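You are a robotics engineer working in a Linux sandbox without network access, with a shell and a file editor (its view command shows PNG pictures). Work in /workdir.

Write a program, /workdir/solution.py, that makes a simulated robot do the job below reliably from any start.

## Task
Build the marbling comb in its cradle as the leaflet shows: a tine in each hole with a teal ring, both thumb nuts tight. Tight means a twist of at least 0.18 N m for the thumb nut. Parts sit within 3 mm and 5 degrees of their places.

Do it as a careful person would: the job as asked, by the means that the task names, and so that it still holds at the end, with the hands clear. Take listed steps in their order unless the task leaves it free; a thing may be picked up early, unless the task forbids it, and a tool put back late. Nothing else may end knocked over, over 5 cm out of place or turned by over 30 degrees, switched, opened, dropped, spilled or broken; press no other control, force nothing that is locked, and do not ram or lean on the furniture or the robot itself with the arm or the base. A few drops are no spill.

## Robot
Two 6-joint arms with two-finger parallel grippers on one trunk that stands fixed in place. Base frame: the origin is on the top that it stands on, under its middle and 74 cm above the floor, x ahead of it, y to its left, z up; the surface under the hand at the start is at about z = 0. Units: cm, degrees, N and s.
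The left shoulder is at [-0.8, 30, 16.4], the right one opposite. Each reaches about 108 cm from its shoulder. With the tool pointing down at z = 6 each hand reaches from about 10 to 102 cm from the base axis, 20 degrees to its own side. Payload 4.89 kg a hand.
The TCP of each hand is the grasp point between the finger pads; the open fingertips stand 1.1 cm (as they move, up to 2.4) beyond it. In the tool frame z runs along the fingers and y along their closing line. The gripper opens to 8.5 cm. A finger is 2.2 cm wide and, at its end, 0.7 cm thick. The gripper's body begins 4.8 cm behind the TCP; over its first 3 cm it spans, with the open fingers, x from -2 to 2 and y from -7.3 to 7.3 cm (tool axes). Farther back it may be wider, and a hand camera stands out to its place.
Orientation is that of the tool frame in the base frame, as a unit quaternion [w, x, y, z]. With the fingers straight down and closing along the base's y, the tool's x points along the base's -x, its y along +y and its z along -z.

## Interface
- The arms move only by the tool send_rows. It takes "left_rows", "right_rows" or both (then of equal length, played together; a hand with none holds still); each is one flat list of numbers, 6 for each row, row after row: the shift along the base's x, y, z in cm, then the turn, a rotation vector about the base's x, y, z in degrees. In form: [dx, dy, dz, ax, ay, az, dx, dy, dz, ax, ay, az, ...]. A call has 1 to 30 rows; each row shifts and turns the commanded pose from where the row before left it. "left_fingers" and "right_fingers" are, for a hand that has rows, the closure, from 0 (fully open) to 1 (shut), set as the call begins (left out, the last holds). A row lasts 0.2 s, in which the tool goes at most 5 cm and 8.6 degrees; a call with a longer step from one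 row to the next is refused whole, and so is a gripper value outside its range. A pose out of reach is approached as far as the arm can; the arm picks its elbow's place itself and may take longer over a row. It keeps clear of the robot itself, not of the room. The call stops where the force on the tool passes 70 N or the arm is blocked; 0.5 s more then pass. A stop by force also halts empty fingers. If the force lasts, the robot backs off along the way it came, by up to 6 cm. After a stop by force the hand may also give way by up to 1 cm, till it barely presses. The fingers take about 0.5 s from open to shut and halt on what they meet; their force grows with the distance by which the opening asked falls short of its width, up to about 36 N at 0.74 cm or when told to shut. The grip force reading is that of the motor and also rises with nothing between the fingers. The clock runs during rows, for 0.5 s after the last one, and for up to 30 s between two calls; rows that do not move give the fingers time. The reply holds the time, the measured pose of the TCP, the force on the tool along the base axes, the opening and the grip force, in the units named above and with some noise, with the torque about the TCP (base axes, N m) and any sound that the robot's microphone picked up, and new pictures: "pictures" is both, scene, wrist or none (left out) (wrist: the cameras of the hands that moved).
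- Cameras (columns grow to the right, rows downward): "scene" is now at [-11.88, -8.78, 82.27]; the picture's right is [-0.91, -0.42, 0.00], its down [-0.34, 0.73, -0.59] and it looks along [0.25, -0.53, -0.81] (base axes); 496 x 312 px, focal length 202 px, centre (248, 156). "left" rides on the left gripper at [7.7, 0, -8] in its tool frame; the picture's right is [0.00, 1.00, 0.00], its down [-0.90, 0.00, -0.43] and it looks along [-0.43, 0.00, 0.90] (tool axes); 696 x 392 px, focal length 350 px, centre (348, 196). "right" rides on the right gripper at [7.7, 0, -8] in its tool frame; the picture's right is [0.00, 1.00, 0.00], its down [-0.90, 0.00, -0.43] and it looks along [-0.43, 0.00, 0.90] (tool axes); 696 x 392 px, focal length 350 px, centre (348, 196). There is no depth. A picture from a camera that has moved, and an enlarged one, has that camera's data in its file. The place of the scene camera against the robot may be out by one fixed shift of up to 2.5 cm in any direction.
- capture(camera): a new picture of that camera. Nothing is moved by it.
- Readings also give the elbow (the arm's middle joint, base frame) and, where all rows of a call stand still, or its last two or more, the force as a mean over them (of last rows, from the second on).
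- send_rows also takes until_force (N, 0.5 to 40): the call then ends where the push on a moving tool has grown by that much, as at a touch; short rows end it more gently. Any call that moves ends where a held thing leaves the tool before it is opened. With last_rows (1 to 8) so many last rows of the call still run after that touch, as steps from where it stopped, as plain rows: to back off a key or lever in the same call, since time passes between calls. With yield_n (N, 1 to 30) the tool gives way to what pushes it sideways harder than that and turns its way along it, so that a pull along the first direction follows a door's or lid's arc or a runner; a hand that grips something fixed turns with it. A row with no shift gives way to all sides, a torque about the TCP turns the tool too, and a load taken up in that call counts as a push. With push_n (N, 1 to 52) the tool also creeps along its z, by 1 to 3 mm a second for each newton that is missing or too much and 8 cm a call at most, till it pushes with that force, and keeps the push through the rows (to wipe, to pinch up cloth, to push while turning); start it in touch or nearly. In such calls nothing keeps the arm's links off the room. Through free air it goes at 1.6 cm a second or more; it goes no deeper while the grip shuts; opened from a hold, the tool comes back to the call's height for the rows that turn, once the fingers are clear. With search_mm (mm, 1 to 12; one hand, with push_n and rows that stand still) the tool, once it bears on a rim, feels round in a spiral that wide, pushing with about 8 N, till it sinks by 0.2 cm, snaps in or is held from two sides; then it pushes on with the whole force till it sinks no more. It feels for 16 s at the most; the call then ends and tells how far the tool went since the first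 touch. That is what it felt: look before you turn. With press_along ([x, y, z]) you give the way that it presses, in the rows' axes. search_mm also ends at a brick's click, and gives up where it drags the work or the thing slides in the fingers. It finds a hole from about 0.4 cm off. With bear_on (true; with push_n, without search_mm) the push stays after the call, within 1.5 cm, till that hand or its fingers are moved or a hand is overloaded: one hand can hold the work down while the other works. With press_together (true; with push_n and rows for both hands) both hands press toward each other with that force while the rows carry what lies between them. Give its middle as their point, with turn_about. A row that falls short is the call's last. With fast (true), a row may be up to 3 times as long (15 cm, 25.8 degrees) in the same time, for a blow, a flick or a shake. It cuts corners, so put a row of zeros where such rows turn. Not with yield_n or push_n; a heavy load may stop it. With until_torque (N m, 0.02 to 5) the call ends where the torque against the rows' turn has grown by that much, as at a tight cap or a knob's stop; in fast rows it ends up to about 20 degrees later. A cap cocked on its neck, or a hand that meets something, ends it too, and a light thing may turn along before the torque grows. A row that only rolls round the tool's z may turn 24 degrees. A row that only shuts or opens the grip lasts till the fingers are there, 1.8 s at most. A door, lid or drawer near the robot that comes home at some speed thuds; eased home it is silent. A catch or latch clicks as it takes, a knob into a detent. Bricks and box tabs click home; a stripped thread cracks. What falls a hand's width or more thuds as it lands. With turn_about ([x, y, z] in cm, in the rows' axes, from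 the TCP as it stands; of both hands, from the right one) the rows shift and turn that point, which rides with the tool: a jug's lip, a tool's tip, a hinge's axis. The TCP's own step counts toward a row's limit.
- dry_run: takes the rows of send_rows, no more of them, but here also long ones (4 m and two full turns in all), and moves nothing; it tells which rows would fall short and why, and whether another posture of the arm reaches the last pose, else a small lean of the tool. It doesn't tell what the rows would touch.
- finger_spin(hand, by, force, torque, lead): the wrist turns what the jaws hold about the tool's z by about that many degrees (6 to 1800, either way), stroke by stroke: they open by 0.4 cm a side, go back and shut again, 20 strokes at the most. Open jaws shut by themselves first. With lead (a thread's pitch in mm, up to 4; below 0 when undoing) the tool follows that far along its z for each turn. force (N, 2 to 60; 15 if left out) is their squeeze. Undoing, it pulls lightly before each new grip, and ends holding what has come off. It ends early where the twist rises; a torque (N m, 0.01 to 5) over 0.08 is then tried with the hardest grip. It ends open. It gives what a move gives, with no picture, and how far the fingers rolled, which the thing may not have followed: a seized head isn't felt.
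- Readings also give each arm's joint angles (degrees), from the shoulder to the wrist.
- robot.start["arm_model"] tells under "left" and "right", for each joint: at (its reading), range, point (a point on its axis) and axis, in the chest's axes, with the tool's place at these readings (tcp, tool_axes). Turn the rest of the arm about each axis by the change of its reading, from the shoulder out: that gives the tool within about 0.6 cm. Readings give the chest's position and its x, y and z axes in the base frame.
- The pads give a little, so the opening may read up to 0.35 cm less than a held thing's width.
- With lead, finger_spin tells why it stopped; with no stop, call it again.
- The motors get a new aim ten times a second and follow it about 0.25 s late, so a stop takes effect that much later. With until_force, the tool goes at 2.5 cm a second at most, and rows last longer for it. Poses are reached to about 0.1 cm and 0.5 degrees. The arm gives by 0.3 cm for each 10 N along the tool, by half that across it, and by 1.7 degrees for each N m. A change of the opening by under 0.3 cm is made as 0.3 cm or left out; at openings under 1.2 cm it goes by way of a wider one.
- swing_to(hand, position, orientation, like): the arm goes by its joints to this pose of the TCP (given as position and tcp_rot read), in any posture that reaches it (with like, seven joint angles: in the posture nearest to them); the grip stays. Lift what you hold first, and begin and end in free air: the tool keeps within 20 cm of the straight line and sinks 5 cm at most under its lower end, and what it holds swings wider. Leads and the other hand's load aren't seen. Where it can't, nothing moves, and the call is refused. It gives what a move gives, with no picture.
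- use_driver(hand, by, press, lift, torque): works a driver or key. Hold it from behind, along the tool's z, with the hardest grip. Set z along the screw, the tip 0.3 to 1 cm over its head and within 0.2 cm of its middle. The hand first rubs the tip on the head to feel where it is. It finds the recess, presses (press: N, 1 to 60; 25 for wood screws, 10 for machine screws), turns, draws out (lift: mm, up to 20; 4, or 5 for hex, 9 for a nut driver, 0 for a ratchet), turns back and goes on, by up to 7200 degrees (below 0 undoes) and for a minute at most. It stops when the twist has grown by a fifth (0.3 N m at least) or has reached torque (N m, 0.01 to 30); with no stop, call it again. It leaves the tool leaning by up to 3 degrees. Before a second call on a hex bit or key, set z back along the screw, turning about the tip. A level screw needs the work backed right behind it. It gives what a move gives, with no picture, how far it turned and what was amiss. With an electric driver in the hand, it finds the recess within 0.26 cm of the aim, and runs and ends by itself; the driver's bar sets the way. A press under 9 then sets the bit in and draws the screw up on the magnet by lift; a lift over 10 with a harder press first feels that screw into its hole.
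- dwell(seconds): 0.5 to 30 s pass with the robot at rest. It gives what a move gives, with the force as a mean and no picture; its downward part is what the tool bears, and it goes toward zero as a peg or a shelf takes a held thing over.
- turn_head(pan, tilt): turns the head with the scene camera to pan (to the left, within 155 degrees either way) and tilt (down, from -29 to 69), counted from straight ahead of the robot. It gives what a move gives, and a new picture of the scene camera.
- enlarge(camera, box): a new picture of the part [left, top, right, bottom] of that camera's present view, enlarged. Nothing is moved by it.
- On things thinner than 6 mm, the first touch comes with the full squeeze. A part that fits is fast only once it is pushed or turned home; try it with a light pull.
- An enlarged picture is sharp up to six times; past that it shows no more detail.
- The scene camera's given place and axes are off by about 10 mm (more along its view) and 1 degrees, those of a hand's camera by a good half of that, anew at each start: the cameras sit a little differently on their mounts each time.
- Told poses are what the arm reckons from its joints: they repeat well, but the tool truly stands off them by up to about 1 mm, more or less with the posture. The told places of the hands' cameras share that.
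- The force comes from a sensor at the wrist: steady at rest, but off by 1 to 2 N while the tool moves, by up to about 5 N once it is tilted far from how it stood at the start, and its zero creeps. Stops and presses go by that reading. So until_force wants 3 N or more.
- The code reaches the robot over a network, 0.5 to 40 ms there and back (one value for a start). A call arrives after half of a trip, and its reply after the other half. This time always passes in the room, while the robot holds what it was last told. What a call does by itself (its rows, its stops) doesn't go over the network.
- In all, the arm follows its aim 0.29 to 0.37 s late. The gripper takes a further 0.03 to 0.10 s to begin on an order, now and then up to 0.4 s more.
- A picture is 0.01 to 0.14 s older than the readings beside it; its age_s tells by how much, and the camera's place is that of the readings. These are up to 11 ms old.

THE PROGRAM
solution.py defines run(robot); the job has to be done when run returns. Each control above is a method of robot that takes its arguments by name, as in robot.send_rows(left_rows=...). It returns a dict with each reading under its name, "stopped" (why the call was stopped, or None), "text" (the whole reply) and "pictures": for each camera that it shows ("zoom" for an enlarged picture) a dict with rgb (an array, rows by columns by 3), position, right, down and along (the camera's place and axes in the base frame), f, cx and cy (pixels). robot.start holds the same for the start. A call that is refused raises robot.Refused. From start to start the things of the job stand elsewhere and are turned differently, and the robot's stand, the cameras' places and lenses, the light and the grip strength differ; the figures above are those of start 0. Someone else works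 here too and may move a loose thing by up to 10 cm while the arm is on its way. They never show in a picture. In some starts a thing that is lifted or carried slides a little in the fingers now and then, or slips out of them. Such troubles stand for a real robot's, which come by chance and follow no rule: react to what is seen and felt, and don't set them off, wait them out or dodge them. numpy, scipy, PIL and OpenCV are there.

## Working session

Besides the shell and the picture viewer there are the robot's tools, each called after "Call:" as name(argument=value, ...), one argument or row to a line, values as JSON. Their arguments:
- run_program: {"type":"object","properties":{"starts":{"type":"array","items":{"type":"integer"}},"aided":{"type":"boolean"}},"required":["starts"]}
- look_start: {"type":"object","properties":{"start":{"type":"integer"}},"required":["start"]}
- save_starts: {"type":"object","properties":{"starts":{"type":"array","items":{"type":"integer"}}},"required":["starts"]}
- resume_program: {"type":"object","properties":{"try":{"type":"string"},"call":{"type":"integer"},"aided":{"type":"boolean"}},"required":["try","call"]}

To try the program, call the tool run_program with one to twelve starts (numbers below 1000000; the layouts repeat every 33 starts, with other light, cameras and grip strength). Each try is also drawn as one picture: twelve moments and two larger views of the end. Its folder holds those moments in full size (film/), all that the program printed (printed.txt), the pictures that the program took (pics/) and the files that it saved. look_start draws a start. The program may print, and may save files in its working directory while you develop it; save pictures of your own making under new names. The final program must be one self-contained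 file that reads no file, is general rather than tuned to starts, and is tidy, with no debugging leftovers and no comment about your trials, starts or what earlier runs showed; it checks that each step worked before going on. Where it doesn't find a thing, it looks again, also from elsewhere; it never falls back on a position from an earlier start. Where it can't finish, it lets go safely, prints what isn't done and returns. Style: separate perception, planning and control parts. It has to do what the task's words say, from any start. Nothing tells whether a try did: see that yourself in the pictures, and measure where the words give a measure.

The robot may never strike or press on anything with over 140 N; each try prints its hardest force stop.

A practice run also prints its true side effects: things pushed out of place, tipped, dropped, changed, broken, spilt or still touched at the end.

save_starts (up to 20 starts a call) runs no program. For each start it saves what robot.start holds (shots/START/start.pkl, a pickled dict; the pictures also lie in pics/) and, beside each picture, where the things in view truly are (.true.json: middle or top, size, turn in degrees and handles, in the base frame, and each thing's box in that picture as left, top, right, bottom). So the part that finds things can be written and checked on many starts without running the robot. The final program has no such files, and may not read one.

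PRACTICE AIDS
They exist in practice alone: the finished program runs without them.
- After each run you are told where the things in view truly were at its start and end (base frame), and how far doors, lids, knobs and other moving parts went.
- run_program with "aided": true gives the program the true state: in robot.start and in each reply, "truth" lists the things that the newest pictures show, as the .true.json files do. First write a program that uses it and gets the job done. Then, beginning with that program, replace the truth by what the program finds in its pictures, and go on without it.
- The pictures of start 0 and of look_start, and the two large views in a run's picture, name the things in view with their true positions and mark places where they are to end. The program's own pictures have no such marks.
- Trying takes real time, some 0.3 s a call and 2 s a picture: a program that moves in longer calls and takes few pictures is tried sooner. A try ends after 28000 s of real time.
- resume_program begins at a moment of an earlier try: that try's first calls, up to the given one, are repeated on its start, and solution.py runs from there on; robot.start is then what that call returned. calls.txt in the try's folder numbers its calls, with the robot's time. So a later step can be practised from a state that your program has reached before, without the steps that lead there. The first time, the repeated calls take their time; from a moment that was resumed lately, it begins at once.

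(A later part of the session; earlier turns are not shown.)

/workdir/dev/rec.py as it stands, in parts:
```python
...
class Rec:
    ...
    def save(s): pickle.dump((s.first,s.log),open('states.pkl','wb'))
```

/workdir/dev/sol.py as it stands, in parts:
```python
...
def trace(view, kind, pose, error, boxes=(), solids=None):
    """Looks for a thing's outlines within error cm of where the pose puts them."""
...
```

```bash
cd /workdir/dev; cat replay.py x_resume.py x_nut.py hook.py; cat parts/20_robot.py; ls ../runs/071_start647/pics | tail -30; tail -60 ../runs/071_start647/calls.txt | cut -c1-170
```

```text
from plib import *
import pickle, glob
NAMES={'comb spine':SPINE,'comb handle bar':BAR,'thumb nut':NUT,'tine holder':HOLDER,'comb cradle':CRADLE,'comb leaflet':LEAFLET,'comb tine':TINE}
class Fake:
    def __init__(s,st): s.start=st
def load(run,lo=0,hi=10**6):
    first,log=pickle.load(open(run+'/states.pkl','rb'))
    files=[f[:-4] for f in sorted(glob.glob(run+'/pics/*.png'),key=lambda f:int(f.split('/')[-1].split('_')[0])) if '/000_' not in f]
    calls=[int(l.split()[0]) for l in open(run+'/trace.txt') if l.split()[2:3] in (['capture'],['enlarge']) and l[0]!='#'] if os.path.exists(run+'/trace.txt') else list(range(999))
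    body=Body(Fake(first)); views=[]; truth={}
    for (c,cam,st),f,n in zip(log,files,calls):
        if not lo<=n<=hi or (c=='enlarge' and not views): continue
        for t in st.get('truth',[]): truth[(t['name'],round(t['centre'][0]/1.5),round(t['centre'][1]/1.5))]=t
        if cam=='scene': continue
        body.state=st; p=vis0.load(f); v=body.view(cam,p,views[-1].whole if c=='enlarge' else None); v.rgb=p['rgb']; v.name=f.split('/')[-1]; v.side=cam; v.state=st; v.n=n; v.tool=body.pose(cam)
        v.whole=views[-1].whole if c=='enlarge' else v; views.append(v)
    return body,views,list(truth.values())
RUNS=sorted(glob.glob('/workdir/runs/01[56]_start*'),key=lambda r:int(r.split('start')[1]))

def mounts_of(run,body):
    for l in open(run+'/trace.txt'):
        if l.startswith('##    mount'):
            body.mounts[l.split()[2]][:]=np.array(l[l.index('[')+1:l.index(']')].split(),float)

import devhook
def job_at(run,key=None):
    """A Job restored from a snapshot (the last one if no key)."""
    snaps=pickle.load(open(run+'/snaps.pkl','rb')); key=key or max(snaps); 
    if not isinstance(key,tuple): key=[k for k in snaps if k[0]==key][0]
    s=snaps[key]; job=Job(Fake(s['state'])); extra=devhook.restore(vars(sol),job,s); return job,extra,list(snaps)
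# practice only: goes on from the snapshot that suits the resumed moment
import glob
J=G['Job']; steps=J.steps; now=robot.start['time']; best=None
for f in glob.glob('/workdir/runs/%s/snaps.pkl'%opt['runs']):
    for k,s in pickle.load(open(f,'rb')).items():
        d=abs(s['state']['time']-now)/10+sum(np.abs(np.subtract(s['state'][x+'_position'],robot.start.get(x+'_position',s['state'][x+'_position']))).sum() for x in('left','right'))
        if best is None or d<best[0]: best=(d,f,k,s)
G['print']('resume',best[:3])
def my_steps(self):
    S=steps(self)
    if not self.world.things:
        extra=restore(G,self,best[3]); self.body.state=dict(best[3]['state'],**self.body.state)
        if best[2][1]=='find': self.world.lose(extra[0],self.body.pose(min(G['SIDES'],key=lambda s:self.body.pose(s)[2,3]))[:3,3])
    del S['find the parts']
    if self.spine.base is not None: del S['fetch the far parts']
    if any(t.kind.name=='handle bar' and t.base is not None for t in self.world.things): del S['set the tines']
    return S
J.steps=my_steps
C=G['Carrier']; carry=C.carry; done=[]
def my_carry(self,part,moves):
    ok=carry(self,part,moves); done.append(ok)
    if sum(done)>=opt.get('carries',99): raise Stop('enough')
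    return ok
C.carry=my_carry
if opt.get('tines_only'):
    def stop(self): raise Stop('tines set')
    J.lay_bar=stop
# practice only: experiments on the nuts from a snapshot
import glob, builtins
J=G['Job']; now=robot.start['time']; best=None
for f in glob.glob('/workdir/runs/%s/snaps.pkl'%opt['runs']):
    for k,s in pickle.load(open(f,'rb')).items():
        d=abs(s['state']['time']-now)/10+sum(np.abs(np.subtract(s['state'][x+'_position'],robot.start.get(x+'_position',s['state'][x+'_position']))).sum() for x in('left','right'))
        if best is None or d<best[0]: best=(d,f,k,s)
say=builtins.print
say('resume',best[:3])
def my_steps(self):
    if not self.world.things:
        restore(G,self,best[3]); self.body.state=dict(best[3]['state'],**self.body.state)
    return {'exp': lambda: experiment(self)}
J.steps=my_steps
def experiment(job):
    body=job.body; studs=job.studs(); total=[0,0]
    say('holes',job.holes,'studs',[s.local[0,3] for s in studs])
    def truth(side):
        r=body.call("capture",camera=side)
        return ' '.join(f"{t['name'][-3:]}{np.round(t['centre'],2).tolist()}y{t['yaw']:.0f}t{t.get('tilt')}" for t in r.get("truth",[]) if t['name'] in('thumb nut','comb handle bar')).replace(', ',',')
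    for which,legs in opt['plan']:
        with job.tightener.at(studs[which]) as crank:
            arc=min(crank.arc,45.); say('before',truth(crank.side))
            if legs and legs[0][0]=='spin':
                left=legs[0][1]
                while left>0:
                    crank.take_hold(); a=min(crank.arc,left); crank.turn_to(a); left-=a
                    say('  spin',left,truth(crank.side)[-62:])
            crank.tare(arc); say('nut',which,crank.side,crank.arc,truth(crank.side))
            for leg in legs:
                if leg[0]=='on':   # limit, most strokes
                    tw=[0,0]; done=False
                    for _ in range(leg[2]):
                        crank.take_hold(); out=[]; op=[]
                        for t in crank.steps(arc,7.5):
                            tw.append(t); out.append(t); op.append(body.opening(crank.side)); total[which]+=7.5
                            if np.mean(tw[-3:])>=leg[1]: done=True; break
                        say('  on',total[which],' '.join('%2.0f'%(100*t) for t in out),'| o',round(np.ptp(op),2),truth(crank.side))
                        if done or np.ptp(op)>0.09: break
                if leg[0]=='off':  # strokes, stop at
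                    for _ in range(leg[1]):
                        crank.take_hold(arc); out=[]; op=[]
                        for t in crank.steps(0,leg[3] if len(leg)>3 else 7.5):
                            out.append(t); op.append(body.opening(crank.side)); total[which]-=leg[3] if len(leg)>3 else 7.5
                            if -np.mean(([0]+out)[-2:])>=leg[2]: break
                        say('  off',total[which],' '.join('%2.0f'%(100*t) for t in out),'| o',round(np.ptp(op),2),truth(crank.side))
    raise Stop('done')


_run = run
def run(robot):
    import sys, traceback, pickle, time, builtins, os, json
    sys.path.insert(0, '/workdir/dev')
    from rec import Rec
    import devhook
    np.set_printoptions(suppress=True, linewidth=200, precision=2)
    robot = Rec(robot)
    def dev_print(*a):
        line = ' '.join(map(str, a))
        robot.out.write('## ' + line + '\n')
        if not line.startswith('   ') and not line[:1].isdigit():
            builtins.print(f"[{robot.n}] {line}")
    G = _run.__globals__
    G['print'] = dev_print
    try:
        devhook.install(G, robot, OPTIONS)
        _run(robot)
    except devhook.Stop as stop:
        dev_print('STOP', stop)
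    except Exception:
        dev_print(traceback.format_exc()[-900:])
    dev_print('END', robot.state['time'], 'cpu', round(time.process_time()))
    robot.save()
# =============================================================================
# Robot model
# =============================================================================

SIDES = ("left", "right")
OTHER = {"left": "right", "right": "left"}
FULL_OPENING = 8.5
CAMERA = frame(np.array([[0, -0.902, -0.431], [1, 0, 0], [0, -0.431, 0.902]]), [7.7, 0, -8])
HEAD_COLUMN = Capsules.of([((0, 0, 0), (0, 0, 4.7), 4.5), ((-7, 0, 9), (4, 0, 9), 1.5),
                           ((0, 0, 10), (-14, 0, 70), 1.0), ((-4, 0, 10), (-14.5, 0, 70), 1.5),
                           ((-13, 0, 76), (-13, 0, 84), 10.0)])
KEEP_OUT = 1.0  # the robot's own control holds its links this far apart, or up to 1.2 more


def finger_reach(opening):
    """How far the fingertips stand beyond the TCP."""
    return float(np.interp(opening, [0, 1.3, 2.5, 4.25, 6.5, 8.5], [2.42, 2.45, 2.39, 2.24, 1.8, 1.12]))


def finger_boxes(opening):
    """The fingers and the links behind them, in the tool frame."""
    tip, side = finger_reach(opening), opening / 2
    return [box for s in (-1, 1) for box in (
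        Box.standing(2.2, 0.75, tip - 4.0, tip, y=s * (side + 0.375)),
        Box.standing(2.2, 1.6, tip - 6.0, tip - 1.8, y=s * (side + 0.8)),
        Box.standing(3.9, 5.6, -9.0, tip - 5.0, y=s * (side / 2 + 3.2)))]


def hand_shape(opening):
    """The hand at its true size, in the tool frame: the four fingertip rods first."""
    tip, side = finger_reach(opening), opening / 2
    span = 4.6 + 0.12 * opening
    rods = [((x, s * (side + 0.37), tip - 0.37), (x, s * (side + 0.37), tip - 2.4), 0.42)
            for s in (-1, 1) for x in (-0.73, 0.73)]
    for s in (-1, 1):
        rods += [((0, s * (side + 0.7), tip - 2.8), (0, s * (side + 1.4), tip - 5.2), 1.2),
                 ((0, s * (side + 1.4), tip - 5.8), (0, s * span, -6.5), 1.9)]
    rods += [((0, -span, -7.5), (0, span, -7.5), 2.0), ((0, 0, -9.6), (0, 0, -14), 5.4),
             ((7.9, -1, -10), (7.9, 1, -10), 2.6)]
    return Capsules.of(rods)


def hand_keep_out(opening):
    """The hand as the robot's own control keeps it clear of the robot."""
    span, side, tip = 4.1 + 0.24 * opening, opening / 2, finger_reach(opening) - 1.6
    return Capsules.of([((0, 0, -14), (0, 0, -9.9), 4.3), ((0, -span, -6.2), (0, span, -6.2), 1.2),
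                        ((0, side + 1, -4), (0, side, tip), 0.7), ((0, -side - 1, -4), (0, -side, tip), 0.7),
                        ((7.9, 0, -10.5), (7.9, 0, -10.5), 1.2)])


class Arm:
    """Kinematics and shape of one arm, elbow up and wrist over the hand.

    The left arm mirrors the right one, so both are reckoned as a right arm.
    """

    SHOULDER = np.array([6.0, -42.0, 16.4])
    UPPER, FORE, OFFSET, LINK, HAND = 42.5, 39.2, 13.4, 10.0, 24.2
    LOWEST = np.array([-170.0, -95, 2, -66, -170, -175])
    HIGHEST = np.array([170.0, 112, 164, 273, 170, 175])
    # Links: foot, column, shoulder, its bulge, upper arm, elbow, forearm and three at the wrist.
    SOLID = np.array([9.5, 6.3, 7.3, 7.8, 5.0, 6.9, 3.8, 5.4, 3.9, 4.3])  # radii at which they bump into things
    VISIBLE = np.array([7.6, 6.0, 6.0, 5.0, 5.0, 6.0, 4.0, 4.2, 4.2, 4.2])
    ROOT, MOVING, WRIST, SHOULDERS, OUTER = slice(0, 5), slice(2, None), slice(7, None), slice(2, 4), slice(4, None)

    def __init__(self, side):
        self.mirror = np.array([1.0, 1.0 if side == "right" else -1.0, 1.0])
        self.foot = self.SHOULDER * self.mirror * [1, 1, 0]

    @staticmethod
    def _axes(heading, pitch):
        """Directions aside from the arm's plane, and forward and down in it."""
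        ahead, aside = vec(np.cos(heading), np.sin(heading), 0), vec(-np.sin(heading), np.cos(heading), 0)
        cos, sin = np.cos(pitch)[..., None], np.sin(pitch)[..., None]
        return aside, cos * ahead - sin * UP, -sin * ahead - cos * UP

    def _chain(self, joints):
        q = np.radians(np.moveaxis(np.asarray(joints, float), -1, 0))
        elbow = self.SHOULDER - self.UPPER * self._axes(q[0], q[1])[2]
        wrist = elbow - self.FORE * self._axes(q[0], q[1] + q[2])[2]
        aside, forward, down = self._axes(q[0], q[1] + q[2] - q[3])
        cos5, sin5, cos6, sin6 = (f(a)[..., None] for a in q[4:] for f in (np.cos, np.sin))
        z = sin5 * down + cos5 * aside
        x = sin6 * (sin5 * aside - cos5 * down) - cos6 * forward
        return elbow, wrist, aside, forward, x, z

    def pose(self, joints):
        _, wrist, aside, forward, x, z = self._chain(joints)
        place = wrist + self.OFFSET * aside + self.LINK * forward + self.HAND * z
        x, z = x * self.mirror, z * self.mirror
        return frame(np.stack([x, np.cross(z, x), z], -1), place * self.mirror)

    def joints(self, pose):
        """The joint angles for a pose of the TCP; not-a-number where it is out of reach."""
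        x, z = pose[..., :3, 0] * self.mirror, pose[..., :3, 2] * self.mirror
        reach = origin(pose) * self.mirror - self.HAND * z - self.SHOULDER
        with np.errstate(invalid="ignore", divide="ignore"):
            heading = np.arctan2(reach[..., 1], reach[..., 0]) - np.arcsin(self.OFFSET / norm(reach[..., :2]))
            heading = (heading + np.pi) % (2 * np.pi) - np.pi
            aside, ahead, _ = self._axes(heading, np.zeros_like(heading))
            pitch = np.arctan2(-dot(z, ahead), -z[..., 2])
            _, forward, down = self._axes(heading, pitch)
            q5 = np.arccos(np.clip(dot(z, aside), -1, 1))
            q6 = np.arctan2(dot(x, aside) * np.sin(q5) - dot(x, down) * np.cos(q5), -dot(x, forward))
            wrist = reach - self.LINK * forward
            out, up = dot(wrist, ahead), wrist[..., 2]
            q3 = np.arccos((out ** 2 + up ** 2 - self.UPPER ** 2 - self.FORE ** 2) / (2 * self.UPPER * self.FORE))
            q2 = np.arctan2(out, up) - np.arctan2(self.FORE * np.sin(q3), self.UPPER + self.FORE * np.cos(q3))
        return np.degrees(np.stack([heading, q2, q3, q2 + q3 - pitch, q5, q6], -1))

    def links(self, joints, radii=SOLID):
        elbow, wrist, aside, forward, _, z = self._chain(joints)
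        shoulder, turning = self.SHOULDER, wrist + self.OFFSET * aside
        hand, root, along = turning + self.LINK * forward, shoulder + 13.8 * aside, unit(elbow - shoulder)
        ends = [(shoulder - 16.4 * UP, shoulder - 12.6 * UP), (shoulder - 16 * UP, shoulder + 1.5 * UP),
                (shoulder + 3.8 * aside, shoulder + 15.8 * aside), (root - along, root + 3 * along),
                (root, elbow + 13.8 * aside),
                (elbow + 2.7 * aside, elbow + 16 * aside), (elbow + 0.7 * aside, wrist + 0.7 * aside),
                (wrist - 1.3 * aside, wrist + 12.7 * aside), (turning - forward, hand + forward),
                (hand - 1.8 * z, hand + 8.2 * z)]
        return Capsules.of([(a * self.mirror, b * self.mirror, r) for (a, b), r in zip(ends, radii)])

    def slack(self, joints):
        """About how many cm the arm stands from its joint stops and singular postures."""
        _, wrist, _, forward, _, _ = self._chain(joints)
        out = dot(wrist + self.LINK * forward - self.SHOULDER, self._axes(np.radians(joints[..., 0]), np.zeros(()))[1])
        stops = np.minimum(joints - self.LOWEST, self.HIGHEST - joints).min(-1)
        return np.min([(stops - 1.5) / 1.5, (joints[..., 2] - 14) / 5, (60 - np.abs(joints[..., 4] - 90)) / 4,
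                       (out - 7) / 2], 0)


ARMS = {side: Arm(side) for side in SIDES}


def tool_axes(yaw, lean):
    """Fingers down, the camera facing along yaw; then leant so that the fingers point that way."""
    return turn(z=yaw) @ turn(y=180 - np.asarray(lean, float))


600_left.json
600_left.png
605_right.json
605_right.png
611_left.json
611_left.png
614_left.json
614_left.png
617_left.json
617_left.png
620_left.json
620_left.png
625_right.json
625_right.png
631_left.json
631_left.png
634_left.json
634_left.png
637_left.json
637_left.png
640_left.json
640_left.png
643_left.json
643_left.png
644_zoom.json
644_zoom.png
647_left.json
647_left.png
648_zoom.json
648_zoom.png
542 717.7 s send_rows
543 720.1 s send_rows
544 720.5 s dry_run
545 723.1 s send_rows
546 723.1 s capture
547 724.6 s dry_run
548 731.2 s send_rows
549 732.6 s send_rows
550 732.6 s capture
551 734.4 s dry_run
552 739.4 s send_rows
553 739.4 s capture
554 740.7 s dry_run
555 745.3 s send_rows
556 745.6 s dry_run
557 752.0 s send_rows
558 752.0 s capture
559 754.0 s dry_run
560 760.4 s send_rows
561 760.4 s dry_run
562 764.2 s send_rows
563 764.2 s capture
564 765.6 s dry_run
565 770.0 s send_rows
566 770.0 s capture
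567 771.3 s dry_run
568 776.9 s send_rows
569 776.9 s capture
570 778.1 s dry_run
571 784.1 s send_rows
572 784.1 s capture
573 785.5 s dry_run
574 790.1 s send_rows
575 790.5 s dry_run
576 796.1 s send_rows
577 796.1 s capture
578 797.8 s dry_run
579 803.4 s send_rows
580 803.5 s dry_run
581 809.7 s send_rows
582 809.7 s capture
583 810.9 s dry_run
584 815.2 s send_rows
585 815.2 s capture
586 816.5 s dry_run
587 821.5 s send_rows
588 821.5 s capture
589 822.6 s dry_run
590 827.6 s send_rows
591 827.6 s capture
592 828.6 s dry_run
593 832.2 s send_rows
594 832.2 s capture
595 832.3 s enlarge
596 833.2 s dry_run
597 838.2 s send_rows
598 838.2 s capture
599 838.3 s enlarge
600 849.1 s dry_run
601 853.5 s send_rows
```

```bash
cd /workdir/runs; python3 - <<'E'
from PIL import Image
import glob
rows=[]
for r in ('071_start647','071_start635'):
    fs=sorted(glob.glob(r+'/pics/*.png'),key=lambda f:int(f.split('/')[-1].split('_')[0]))[-4:]
    rows.append([Image.open(f).convert('RGB').resize((480,270)) for f in fs])
S=Image.new('RGB',(1920,540))
for j,r in enumerate(rows):
    for i,im in enumerate(r): S.paste(im,(480*i,270*j))
S.save('/tmp/m.png')
E
cat /workdir/dev/devhook.py; grep -l "slipped" 06[0-9]_*/trace.txt 070_*/trace.txt | wc -l; python3 - <<'E'
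import glob,re,collections
C=collections.Counter(); N=collections.Counter()
for f in sorted(glob.glob('/workdir/runs/06[5-9]_*/trace.txt')+glob.glob('/workdir/runs/070_*/trace.txt')):
    last=None; L=[l.strip() for l in open(f)]
    for i,l in enumerate(L):
        m=re.match(r'## \d+ carry ([a-z ]+) (left|right)',l)
        if m: last=m.group(1); N[last]+=1; lastl=l
        if 'slipped' in l and l.startswith('##'):
            C[last]+=1
            if last=='thumb nut':
                prev=[x for x in L[:i] if not x.startswith('##')][-1]
                loc=[x for x in L[i:] if 'located' in x][:1]
                print(f[14:26],lastl[3:],'|',prev[:150],'|',loc)
print(C,N)
E
```

```text
"""Development only: snapshots of the job's state, cut-short runs, resuming."""
import pickle, numpy as np
class Stop(BaseException): pass
def dump(G, job, extra=()):
    w = job.world; things = list(w.things) + [p for p in extra if p not in w.things]
    for t in list(things):
        if t.base is not None and t.base not in things: things.append(t.base)
    return dict(things=[(t.kind.name, t.local, things.index(t.base) if t.base else None, t in w.things) for t in things],
                extra=[things.index(p) for p in extra], bare=w.bare, mounts={k: v.copy() for k, v in job.body.mounts.items()},
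                rest=job.planner.rest, holes=job.holes, state={k: v for k, v in job.body.state.items() if k not in ('pictures',)})
def restore(G, job, snap):
    K = {k.name: k for k in list(G['WANTED']) + [G['TINE']]}
    things = [G['Thing'](K[n], l) for n, l, b, _ in snap['things']]
    for t, (_, _, b, _) in zip(things, snap['things']): t.base = None if b is None else things[b]
    job.world.things = [t for t, s in zip(things, snap['things']) if s[3]]
    job.world.bare, job.planner.rest, job.holes = snap['bare'], snap['rest'], snap['holes']
    for k, v in snap['mounts'].items(): job.body.mounts[k][:] = v
    return [things[k] for k in snap['extra']]
def install(G, robot, opt):
    Job, Carrier, Scout = G['Job'], G['Carrier'], G['Scout']; box = {}; snaps = {}
    def snap(tag, extra=()):
        snaps[(robot.n, tag)] = dump(G, box['job'], extra); pickle.dump(snaps, open('snaps.pkl', 'wb'))
    init = Job.__init__
    def job_init(self, r): init(self, r); box['job'] = self
    Job.__init__ = job_init
    def wrap(cls, name, before):
        f = getattr(cls, name)
        def g(self, *a, **k): before(self, *a, **k); return f(self, *a, **k)
        setattr(cls, name, g)
    wrap(Carrier, 'carry', lambda self, part, *a, **k: snap('carry', [part]))
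    wrap(G['Tightener'], 'at', lambda self, *a: snap('screw'))
    wrap(Job, 'clear_hands', lambda self: snap('end'))
    def at_find(self, part, seats, near):
        snap('find', [part])
        if opt.get('stop_at_drop') and part not in self.world.things:
            poses = []; pts = np.array(near) * [1, 1, 0] + G['dots']([-10, 0, 10], [-10, 0, 10], 1)
            for _ in range(4):
                v = self.mover.look_at(pts, 32, unlike=poses); poses.append(self.body.pose(v.side))
            raise Stop('dropped ' + part.kind.name + ' near ' + str(np.round(near, 1)))
    wrap(Scout, 'find', at_find)
    if opt.get('no_screw'):
        def stop(self, *a): raise Stop('nuts placed')
        G['Tightener'].run_down = stop
    if opt.get('extra'): exec(open(opt['extra']).read(), dict(G=G, robot=robot, opt=opt, box=box, snap=snap, Stop=Stop, restore=restore, np=np, pickle=pickle))
22
065_start496 812 carry thumb nut left 0 0.6 [15.6 -8.2  0. ] [ 20.4 -30.6   9. ] | 579 821.8 send_rows l n9 d[0.0 0.0 7.5 0.0 0.0 0.0]  p[15.55 -8.11 7.54] F[-0.1 -0.7 -0.6] T[0.1 -0.01 -0.03] o0.0 g23.1 stopped in row 6 (left hand): | ['##    located [15.8  -8.18  0.7 ] 0.0']
065_start506 615 carry thumb nut left 0 0.6 [ 23.8 -18.5   0. ] [ 20.5 -30.6   9. ] | 478 624.5 send_rows l n9 d[0.0 0.0 7.5 0.0 0.0 0.0]  p[23.74 -18.53 7.51] F[-0.1 -0.1 -0.4] T[0.01 -0.01 0.0] o0.0 g23.3 stopped in row 6 (left hand): | ['##    located [ 23.74 -18.18   0.7 ] 0.0']
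066_start516 170 carry thumb nut right 0 3.8 [ 21.1 -81.8   0. ] [ 16. -10.   0.] | 112 188.2 send_rows r n2 d[0.03 0.02 -0.72 -0.47 -0.04 0.23]  p[16.23 -10.0 4.26] F[0.9 -0.8 1.3] T[0.08 0.07 0.02] o0.0 g16.8 stopped in row 2 (right | ['##    located [ 19.17 -10.34   0.7 ] 0.0']
067_start524 710 carry thumb nut left 0 0.7 [ 35.1 -33.1   0. ] [ 20.4 -30.6   9. ] | 504 721.2 send_rows l n9 d[0.0 0.0 7.5 0.0 0.0 0.0]  p[35.12 -33.13 10.39] F[0.1 -1.0 -2.0] T[0.08 -0.02 -0.02] o0.0 g28.2 stopped in row 9 (left hand | ['##    located [ 35.1 -33.2   0.7] 0.0']
067_start525 661 carry thumb nut left 0 2.0 [ 36. -36.   0.] [ 20.5 -51.4   9. ] | 497 671.8 send_rows l n9 d[0.0 0.0 7.5 0.0 0.0 0.0]  p[36.35 -35.32 9.99] F[0.1 -0.9 -0.4] T[0.1 0.04 -0.02] o0.0 g22.8 stopped in row 9 (left hand):  | ['##    located [ 36.18 -31.84   0.7 ] 0.0']
067_start528 634 carry thumb nut left 0 0.6 [ 30.  -18.1  -0. ] [ 20.5 -35.6   9. ] | 475 647.0 send_rows l n10 d[-9.47 -17.4 4.11 1.4 0.07 -30.05]  p[21.52 -34.66 14.68] F[0.5 0.5 -0.1] T[-0.07 0.1 0.01] o0.0 g24.4 stopped in row 9 (le | ['##    located [ 24.97 -29.99   0.7 ] 0.0']
067_start548 854 carry thumb nut left 0 2.0 [ 34.9 -23.4   0. ] [ 20.5 -51.3   9. ] | 588 868.5 send_rows l n30 d[-13.54 -26.45 4.37 -53.71 30.14 -169.67]  p[28.92 -36.65 14.94] F[0.0 0.1 0.6] T[-0.04 -0.02 0.01] o0.0 g30.6 stopped in r | ['##    located [ 23.52 -41.8    1.71] 176.7']
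069_start561 750 carry thumb nut left 0 3.1 [ 35.8 -46.    0. ] [ 20.5 -56.4   9. ] | 525 762.8 send_rows l n10 d[-14.92 -10.3 4.07 -0.21 -0.28 -15.06]  p[29.43 -50.69 16.12] F[0.3 1.3 0.3] T[-0.09 0.03 -0.01] o0.0 g26.1 stopped in row  | ['##    located [ 30.08 -50.33   1.3 ] 90.0']
069_start570 697 carry thumb nut left 0 1.9 [ 30.4 -36.4   0. ] [ 20.4 -51.4   9. ] | 492 709.4 send_rows l n10 d[-9.75 -15.03 4.11 0.38 -0.34 -15.13]  p[27.89 -42.22 14.86] F[-1.7 -1.8 0.0] T[0.21 -0.24 0.04] o0.0 g25.7 stopped in row  | ['##    located [ 34.   -27.84   0.7 ] 0.0']
069_start570 744 carry thumb nut left 0 1.9 [ 34.  -27.8   0. ] [ 20.4 -51.4   9. ] | 515 752.0 send_rows l n9 d[0.0 0.0 7.5 0.0 0.0 0.0]  p[33.28 -27.67 8.46] F[-1.5 -0.7 0.0] T[0.08 -0.19 0.06] o0.0 g25.8 stopped in row 7 (left hand): | ['##    located [ 33.94 -27.84   0.7 ] 0.0']
069_start576 92 carry thumb nut right 0 5.3 [ 35.6 -63.8   0. ] [ 36. -46.   0.] | 41 102.5 send_rows r n9 d[0.0 0.0 7.5 0.0 0.0 0.0]  p[36.0 -63.65 9.79] F[0.2 0.2 0.2] T[-0.05 0.03 0.0] o0.0 g28.8 stopped in row 8 (right hand): the | ['##    located [ 40.88 -64.75   1.3 ] 90.0']
069_start579 870 carry thumb nut left 0 1.9 [ 30.4 -41.1   0. ] [ 20.5 -51.4   9. ] | 629 880.3 send_rows l n9 d[0.0 0.0 7.5 0.0 0.0 0.0]  p[30.46 -40.22 8.05] F[-2.5 -0.9 0.3] T[0.14 -0.32 0.12] o0.0 g27.0 stopped in row 6 (left hand): | ['##    located [ 32.72 -37.83   0.7 ] 180.0']
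069_start582 1022 carry thumb nut left 0 2.0 [15.5  2.1  0. ] [ 20.5 -51.4   9. ] | 625 1035.2 send_rows l n30 d[5.53 -50.08 5.79 -82.62 23.68 -183.28]  p[17.24 -9.34 12.2] F[0.0 -1.5 -0.6] T[0.23 0.01 0.01] o0.0 g26.5 stopped in row  | ['##    located [  4.9  -19.22   0.7 ] 0.0']
070_start601 456 carry thumb nut left 0 1.3 [ 37.7 -23.1   0. ] [ 20.6 -46.4   9. ] | 346 469.7 send_rows l n13 d[-17.04 -23.16 4.16 0.84 -0.22 0.13]  p[24.75 -42.89 15.21] F[0.1 0.2 -0.5] T[-0.05 0.03 -0.03] o0.0 g19.3 stopped in row 1 | ['##    located [ 28.99 -38.7    0.7 ] 0.0']
070_start625 688 carry thumb nut left 0 0.8 [14.6 -5.7  0. ] [ 20.5 -35.6   9. ] | 541 699.8 send_rows l n12 d[5.97 -29.92 4.11 0.57 0.75 30.23]  p[18.19 -19.15 15.59] F[-0.5 0.0 -0.1] T[-0.01 -0.05 0.0] o0.0 g28.2 stopped in row 5 ( | ['##    located [-5.72 -8.84  1.3 ] 90.0']
Counter({'tine': 16, 'thumb nut': 15, 'handle bar': 8, 'spine': 4}) Counter({'tine': 510, 'thumb nut': 171, 'handle bar': 107, 'spine': 65})
```

View /tmp/m.png

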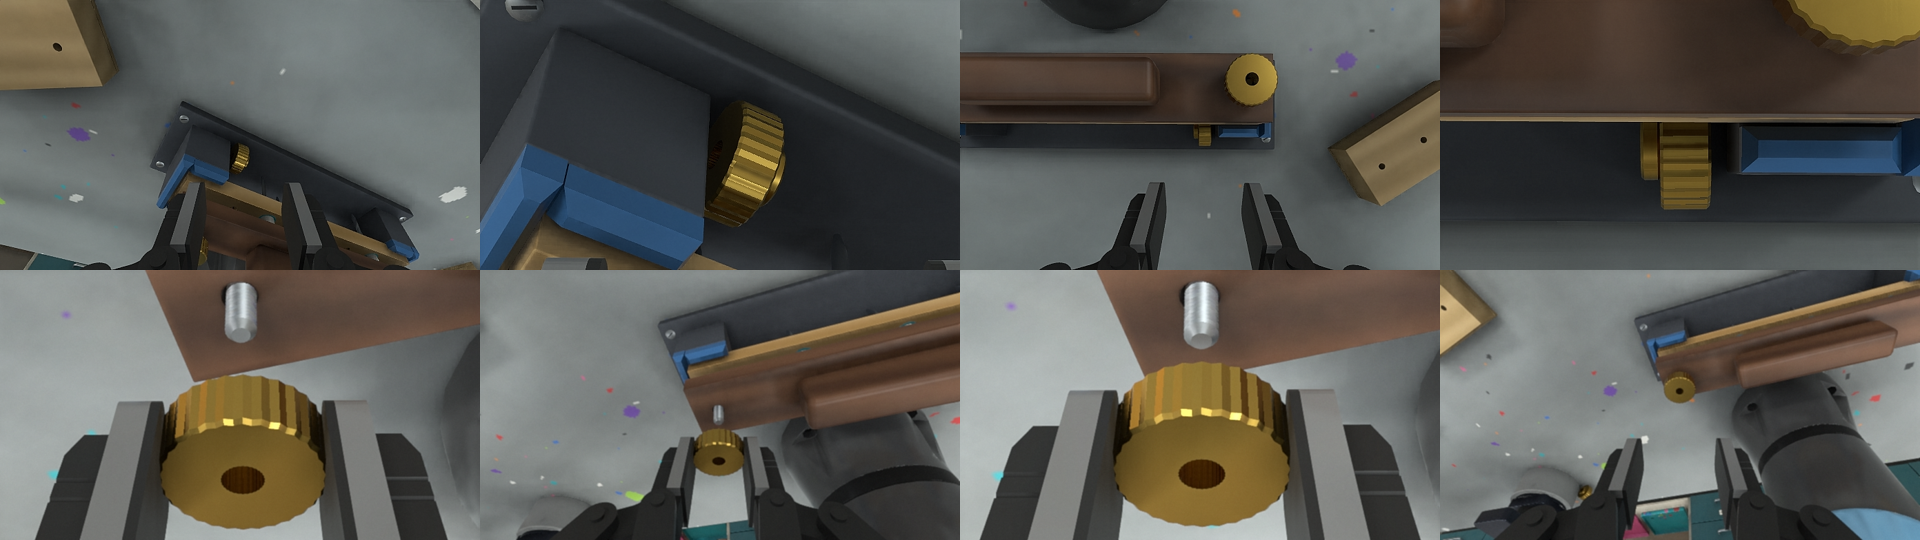

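```bash
cd /workdir/dev; sed -n 1,165p parts/60_control.py; cat parts/45_stock.py; cat plib.py; ls ../runs/071_start647/pics | head -30; cat ../runs/071_start647/pics/00*_left.json | head -40; ls -d ../runs/0[56][0-9]_start* ../runs/070* | python3 -c "
import sys,os
for l in sys.stdin:
    l=l.strip(); s=int(l.split('start')[1].split('_')[0])
    if s%33 in(8,20) and os.path.exists(l+'/snaps.pkl'): print(l,s%33)"
```

```text
# =============================================================================
# Control
# =============================================================================

ROW_SHIFT, ROW_TURN, CALL_ROWS = 4.6, 8.0, 30


class Body:
    """The robot: its latest readings, its cameras, and the moves that it is given."""

    def __init__(self, robot):
        self.robot, self.state = robot, dict(robot.start)
        self.mounts = {side: np.zeros(6) for side in SIDES}  # how far each camera sits off its told place

    def call(self, control, **arguments):
        try:
            reply = getattr(self.robot, control)(**arguments)
        except self.robot.Refused as refusal:
            raise Failure(f"{control} was refused: {refusal}") from refusal
        self.state.update(reply)
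        return reply

    # ---- readings ----

    def pose(self, side):
        axes = Rotation.from_quat(np.roll(self.state[side + "_tcp_rot"], -1)).as_matrix()
        return frame(axes, self.state[side + "_position"])

    def joints(self, side):
        return np.delete(np.array(self.state[side + "_joint angles"], float), 2)

    def opening(self, side):
        return self.state[side + "_opening"]

    def holds(self, side, hold):
        return (abs(self.opening(side) - hold.width + 0.05) < min(0.35, 0.6 * hold.width)
                and self.state[side + "_grip_force"] > 6)

    def wrench(self, side):
        """Force on the tool, and torque about the TCP."""
        return np.array(self.state[side + "_ft_force"], float), np.array(self.state[side + "_ft_torque"], float)

    # ---- cameras ----

    def view(self, side, picture, whole=None):
        arm, other = ARMS[side], OTHER[side]
        links = (HEAD_COLUMN + arm.links(self.joints(side), arm.VISIBLE)[arm.ROOT]
                 + ARMS[other].links(self.joints(other), arm.VISIBLE)
                 + hand_shape(self.opening(other)).moved(self.pose(other)))
        fingers = [box.moved(self.pose(side)) for box in finger_boxes(self.opening(side))]
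        picture = dict(picture, position=origin(self.pose(side) @ CAMERA))  # so that pictures and moves agree
        return View(side, picture, self.mounts[side], fingers, links, whole)

    def look(self, side):
        return self.view(side, self.call("capture", camera=side)["pictures"][side])

    def magnify(self, side, whole, points):
        """An enlarged picture of the part of the whole view that holds the points."""
        pixels = np.clip(whole.project(points), 0, whole.size)
        size = whole.size * np.clip((np.ptp(pixels, axis=0) / whole.size).max() + 0.03, 0.25, 1)
        corner = np.clip((pixels.min(0) + pixels.max(0) - size) / 2, 0, whole.size - size)
        box = [int(value) for value in (*corner, *(corner + size))]
        return self.view(side, self.call("enlarge", camera=side, box=box)["pictures"]["zoom"], whole)

    # ---- moves ----

    def rows(self, side, poses, start=None):
        return step_between(np.concatenate([[self.pose(side) if start is None else start], poses[:-1]]), poses)

    def follow(self, side, poses, opening=None, start=None, **options):
        """Takes the tool through the poses, one for each row; tells whether it was stopped.

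        The rows lead on from where the tool is, or from the start that it was last sent to.
        """
        rows = self.rows(side, np.asarray(poses), start)
        if opening is not None:
            options[side + "_fingers"] = float(np.clip(1 - opening / FULL_OPENING, 0, 1))
        for first in range(0, len(rows), CALL_ROWS):
            options[side + "_rows"] = rows[first:first + CALL_ROWS].ravel().tolist()
            stopped = self.call("send_rows", **options)["stopped"]
            if stopped and "left the tool" in stopped and not opening:
                raise Dropped(f"the part slipped from the {side} hand")
            if stopped:
                return True
        return False

    def set_fingers(self, side, opening):
        self.follow(side, [self.pose(side)], opening)

    def open_to(self, side, opening):
        """Sets the empty fingers; a small change is made by way of a wider opening, or it would be left out."""
        off = abs(self.opening(side) - opening)
        for width in (opening, ) if off > 0.4 else (opening + 1, opening) if off > 0.15 else ():
            self.set_fingers(side, width)

    def glide(self, side, goal, pace=1.0, **options):
        """A straight move at that share of the top speed; tells whether it was stopped."""
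        start = self.pose(side)
        return self.follow(side, between(start, goal, eased(effort(step_between(start, goal)) / pace)), **options)

    def settle(self, side, goal, within=0.04):
        """Takes out what is left between the tool and the goal."""
        for _ in range(3):
            left = step_between(self.pose(side), goal)
            if norm(left[:3]) < within and norm(left[3:]) < 6 * within:
                return
            self.glide(side, goal, 0.5)
        if norm(left[:3]) > 0.5 or norm(left[3:]) > 2:
            raise Failure(f"the {side} hand falls short of its aim")

    def lower(self, side, goal, entry, touch):
        """Goes straight down to the goal or a touch, creeping at the end and at that height over it.

        Gives how far the tool stays short.
        """
        heights = [self.pose(side)[2, 3] - goal[2, 3]]
        while heights[-1] > 0:
            creep = heights[-1] < 0.5 or -0.5 < heights[-1] - entry < 0.6
            heights.append(max(0.0, heights[-1] - (0.1 if creep else 0.3)))
        self.follow(side, shift(z=heights[1:] or [0.0]) @ goal, until_force=touch)
        return self.pose(side)[2, 3] - goal[2, 3]

    def route_poses(self, side, route):
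        arm, poses = ARMS[side], []
        for start, end in zip([self.joints(side)] + route, route):
            fine = np.linspace(start, end, 100)
            along = arm.pose(fine)
            spent = np.concatenate([[0], np.cumsum(effort(step_between(along[:-1], along[1:])) + 1e-6)])
            shares = np.interp(eased(spent[-1]) * spent[-1], spent, np.linspace(0, 1, len(fine)))
            poses.append(arm.pose(start + shares[:, None] * (end - start)))
        return np.concatenate(poses)

    def travel(self, side, route, opening=None):
        poses = self.route_poses(side, route)
        if self.follow(side, np.concatenate([poses, poses[-1:]]), opening):
            raise Failure(f"the {side} arm was stopped on its way")
        if swing(self.joints(side), route[-1]) > 8:
            raise Failure(f"the {side} arm did not arrive")

    def can_follow(self, side, route, then=()):
        """Asks the robot whether it could go along the route, and from there straight through further poses."""
        poses = self.route_poses(side, route)
        picks = np.linspace(len(poses) - 1, 0, min(len(poses), CALL_ROWS - len(then)))[::-1]
        rows = self.rows(side, np.array([*poses[np.round(picks).astype(int)], *then]))
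        try:
            return "every row is in reach" in self.call("dry_run", **{side + "_rows": rows.ravel().tolist()})["text"]
        except Failure:
            return False


class Crank:
    """A hand at a nut, that turns about the nut's axis and follows its thread; angles grow clockwise."""

    def __init__(self, body, stroke, nut, centre):
        self.body, self.side, self.grip, self.arc = body, stroke.side, stroke.grip, stroke.arc
        self.nut, self.centre, self.angle, self.shut = nut, centre, stroke.arc / 2, False
        self.short_arc = min(stroke.arc, FACE)  # that of the strokes in which the twist is felt
        self.idle = np.polynomial.Polynomial([0.0])

    def tool(self, angle):
        return shift(*self.centre, self.nut.pose[2, 3]) @ turn(z=-angle) @ self.grip

    def turn_to(self, angle):
        start, pace = self.angle, 0.6 if self.shut else 1.0
        angles = start + (angle - start) * eased(abs(angle - start) / ROW_TURN / pace)
def spot(view, kind, freedom=ON_TABLE):
    """Fits of the things of that kind that a picture shows standing on the table."""
    error = np.clip(kind.size / 5, 0.6, 1.2 + kind.size / 30)
    fits = [fit([view], kind, guess, error, freedom) for guess, _ in Painting(view, kind, ()).proposals()]
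    return sorted([f for f in fits if f.worth > 0], key=lambda f: -f.worth)


def stood(sighting):
    """A sighting's pose, set upright on the table."""
    return flat(*origin(sighting.pose)[:2], yaw_of(sighting.pose) * (sighting.kind.period > 0))


def same_place(kind, one, other, distance):
    turned = (yaw_of(one) - yaw_of(other) + kind.period / 2) % kind.period - kind.period / 2 if kind.period else 0
    axis = [(0, 0, 0), kind.middle(np.eye(4))]
    return norm(carry(one, axis) - carry(other, axis)).max() < distance and abs(turned) < 4 * distance


def in_conflict(kind, pose, view, things):
    """Whether what a picture shows at that pose lies in one of the things, or is drawn on the leaflet."""
    middle = kind.middle(pose)
    return any(box.distance(middle) < 0.3 or (thing.kind is LEAFLET and box.blocks(origin(view.pose), middle))
               for thing in things for box in thing.boxes())


def within(points, corners, margin):
    """Whether each point lies, as seen from above, within that margin of the corners' hull."""
    sides = ConvexHull(corners[:, :2]).equations
    return (points[:, :2] @ sides[:, :2].T + sides[:, 2]).max(1) < margin


class Stock:
    """Gathers what a number of pictures show into one list of things, and finds the cameras' mounts from them."""

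    def __init__(self):
        self.views, self.sightings, self.evidence = [], {kind: [] for kind in WANTED}, {}

    def add(self, view):
        self.views.append(view)
        for kind, sightings in self.sightings.items():
            sightings += spot(view, kind, UNCALIBRATED)

    def is_new(self, sighting):
        """Whether it shows none of the things so far; close to its like, that takes a picture that shows both."""
        kind, view = sighting.kind, sighting.traces[0].view
        return not in_conflict(kind, stood(sighting), view, self.evidence) and all(
            any(f is not sighting and f.traces[0].view is view for f in fits) for thing, fits in self.evidence.items()
            if thing.kind is kind and same_place(kind, thing.pose, sighting.pose, 6))

    def things(self):
        """For each kind as many things as are wanted, the best attested ones."""
        self.evidence = {}
        for kind, count in WANTED.items():
            for _ in range(count):
                free = [f for f in self.sightings[kind] if self.is_new(f)]
                groups = [[f] + [g for g in free if g is not f and same_place(kind, f.pose, g.pose, 2.8)]
                          for f in sorted(free, key=lambda f: -f.worth)]
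                best = max(groups, key=lambda group: sum(f.worth for f in group), default=[])
                if sum(f.worth for f in best) > LEAST_WORTH:
                    self.evidence[Thing(kind, stood(best[0]))] = best
        return list(self.evidence)

    def hints(self):
        """Points of things that are still wanted and that some picture hints at."""
        lacking = [kind for kind, count in WANTED.items() if sum(t.kind is kind for t in self.evidence) < count]
        hints = [(f.worth, carry(f.pose, kind.marks[0].points)) for kind in lacking for f in self.sightings[kind]
                 if self.is_new(f)]
        return [points for _, points in sorted(hints, key=lambda hint: -hint[0])]

    def bare_table(self):
        """Points, 1 cm apart, at which the pictures show nothing unknown: among the job's things, and also round them.

        Other work may lie round them, so there most pictures have to show bare table, and with room to spare.
        """
        boxes = [thing.boxes()[0] for thing in self.evidence if thing.kind is not LEAFLET]
        screens = [box for thing in self.evidence for box in thing.boxes()]
        corners, all_corners = (np.concatenate([carry(box.pose, oblong(*2 * box.half[:2], 0)) for box in these])
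                                for these in (boxes, screens))
        xs, ys = (np.arange(np.floor(axis.min()) - SURROUND, axis.max() + SURROUND) for axis in corners.T[:2])
        cells = dots(xs, ys, 0)
        seen = np.array([view.sees(cells, screens) for view in self.views])
        plain = seen & np.array([view.sample(view.paint("grey") * (np.abs(view.light) < 0.35), view.project(cells))
                                 > 0.5 for view in self.views])
        away = np.min([box.distance(cells) for box in screens], 0)
        among = within(cells, corners, 3) & ((away < 1.5) | plain.any(0))
        unknown = ((away > 3) & (plain.sum(0) <= 0.5 * seen.sum(0))).reshape(len(xs), -1)
        roomy = distance_transform_edt(~binary_opening(unknown, np.ones((2, 2)))).ravel() > 3
        on_table = within(cells, np.array([*all_corners, *(arm.foot for arm in ARMS.values())]), 0)
        return cells[among], cells[among | (roomy & on_table & (away < SURROUND))]

    def calibrate(self, mounts):
        """Adjusts the mounts and the things till all sightings agree; gives each hand's remaining doubt in cm."""
        things = [thing for thing in self.evidence if thing.kind is not LEAFLET]
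        starts = [thing.pose for thing in things]
        seen = [(k, f.traces[0], SIDES.index(f.traces[0].view.side), turn(z=180 * np.round(
            (yaw_of(f.pose) - yaw_of(thing.pose)) / 180) if thing.kind.period else yaw_of(f.pose)))
                for k, thing in enumerate(things) for f in self.evidence[thing]]

        def unpack(x):
            moves = x[12:].reshape(-1, 3) * ON_TABLE[[0, 1, 5]] * [[1, 1, t.kind.period > 0] for t in things]
            return x[:12].reshape(2, 6) * MOUNT_ERROR, starts @ flat(*moves.T)

        x = np.zeros(12 + 3 * len(things))
        for noise in (8.0, 2.5, 0.7):
            def misfits(x):
                offsets, poses = unpack(x)
                return np.concatenate([t.misfit(poses[k] @ turned, offsets[side])[t.found] / noise
                                       for k, t, side, turned in seen])

            x, spread = robust_solve(misfits, x)
        offsets, poses = unpack(x)
        for side, offset in zip(SIDES, offsets):
            mounts[side][:] = offset
        for thing, pose in zip(things, poses):
            thing.put(pose)
        return dict(zip(SIDES, norm((np.sqrt(np.diag(spread))[:12].reshape(2, 6) * MOUNT_ERROR)[:, :3])))


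import sys, importlib, os, subprocess
sys.path.insert(0,'/workdir/dev')
import numpy as np, cv2
np.set_printoptions(suppress=True,linewidth=170,precision=3)
import vis0
from sol import *
import sol
NOLINKS=Capsules.of([((6,-42,0),(6,-42,17),6.5)])
def mkview(path,mount=None,opening=8.5,whole=None,links=NOLINKS):
    p=vis0.load(path); mount=np.zeros(6) if mount is None else mount
    v=View('left' if 'left' in path else 'right',p,mount,[],links,whole); tool=v.told@inverse(CAMERA); v.fingers=[b.moved(tool) for b in finger_boxes(opening)]
    v.rgb=p['rgb']; v.name=path.split('/')[-1]; v.tool=tool; return v
def draw(view,traces=(),scale=2,img=None):
    if img is None: img=cv2.resize(view.rgb[...,::-1],None,fx=scale,fy=scale,interpolation=cv2.INTER_CUBIC).copy()
    for t,pose in traces:
        P=view.project(carry(pose,t.points))
        for p,q,f in zip(P,t.pixels,t.found):
            cv2.circle(img,tuple(np.round(((p+.5)*scale-.5)*16).astype(int).tolist()),12,(0,255,0) if f else (0,0,255),-1,cv2.LINE_AA,4)
            if f: cv2.line(img,tuple(np.round(((p+.5)*scale-.5)*16).astype(int).tolist()),tuple(np.round(((q+.5)*scale-.5)*16).astype(int).tolist()),(255,0,255),1,cv2.LINE_AA,4)
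    return img
def desc(pose): return f"({pose[0,3]:.2f},{pose[1,3]:.2f},{pose[2,3]:.2f}) yaw {yaw_of(pose):.2f} tilt {tilt_of(pose):.1f}"
def sheet(ims,cols,out='/workdir/pics/m.png'):
    h=max(i.shape[0] for i in ims); w=max(i.shape[1] for i in ims); o=[]
    for i in ims:
        c=np.zeros((h,w,3),np.uint8); c[:i.shape[0],:i.shape[1]]=i; o.append(c)
    while len(o)%cols: o.append(np.zeros((h,w,3),np.uint8))
    cv2.imwrite(out,np.vstack([np.hstack(o[k:k+cols]) for k in range(0,len(o),cols)]))
000_left.json
000_left.png
000_right.json
000_right.png
000_scene.json
000_scene.png
001_left.json
001_left.png
002_right.json
002_right.png
006_right.json
006_right.png
009_right.json
009_right.png
014_right.json
014_right.png
020_right.json
020_right.png
024_right.json
024_right.png
032_left.json
032_left.png
036_left.json
036_left.png
040_left.json
040_left.png
051_right.json
051_right.png
053_right.json
053_right.png
{"position": [30.78, -5.52, 39.11], "right": [-0.0001, 1.0, -0.0007], "down": [0.902, 0.0004, 0.4318], "along": [0.4318, -0.0006, -0.902], "f": 350.5, "cx": 348.0, "cy": 196.0, "age_s": 0.031}{"position": [30.78, -5.52, 39.11], "right": [-0.0005, 1.0, -0.0011], "down": [0.902, 0.001, 0.4318], "along": [0.4318, -0.0008, -0.902], "f": 350.5, "cx": 348.0, "cy": 196.0, "age_s": 0.037}../runs/052_start416 20
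../runs/065_start503 8
../runs/066_start515 20
../runs/067_start548 20
../runs/068_start548 20
```

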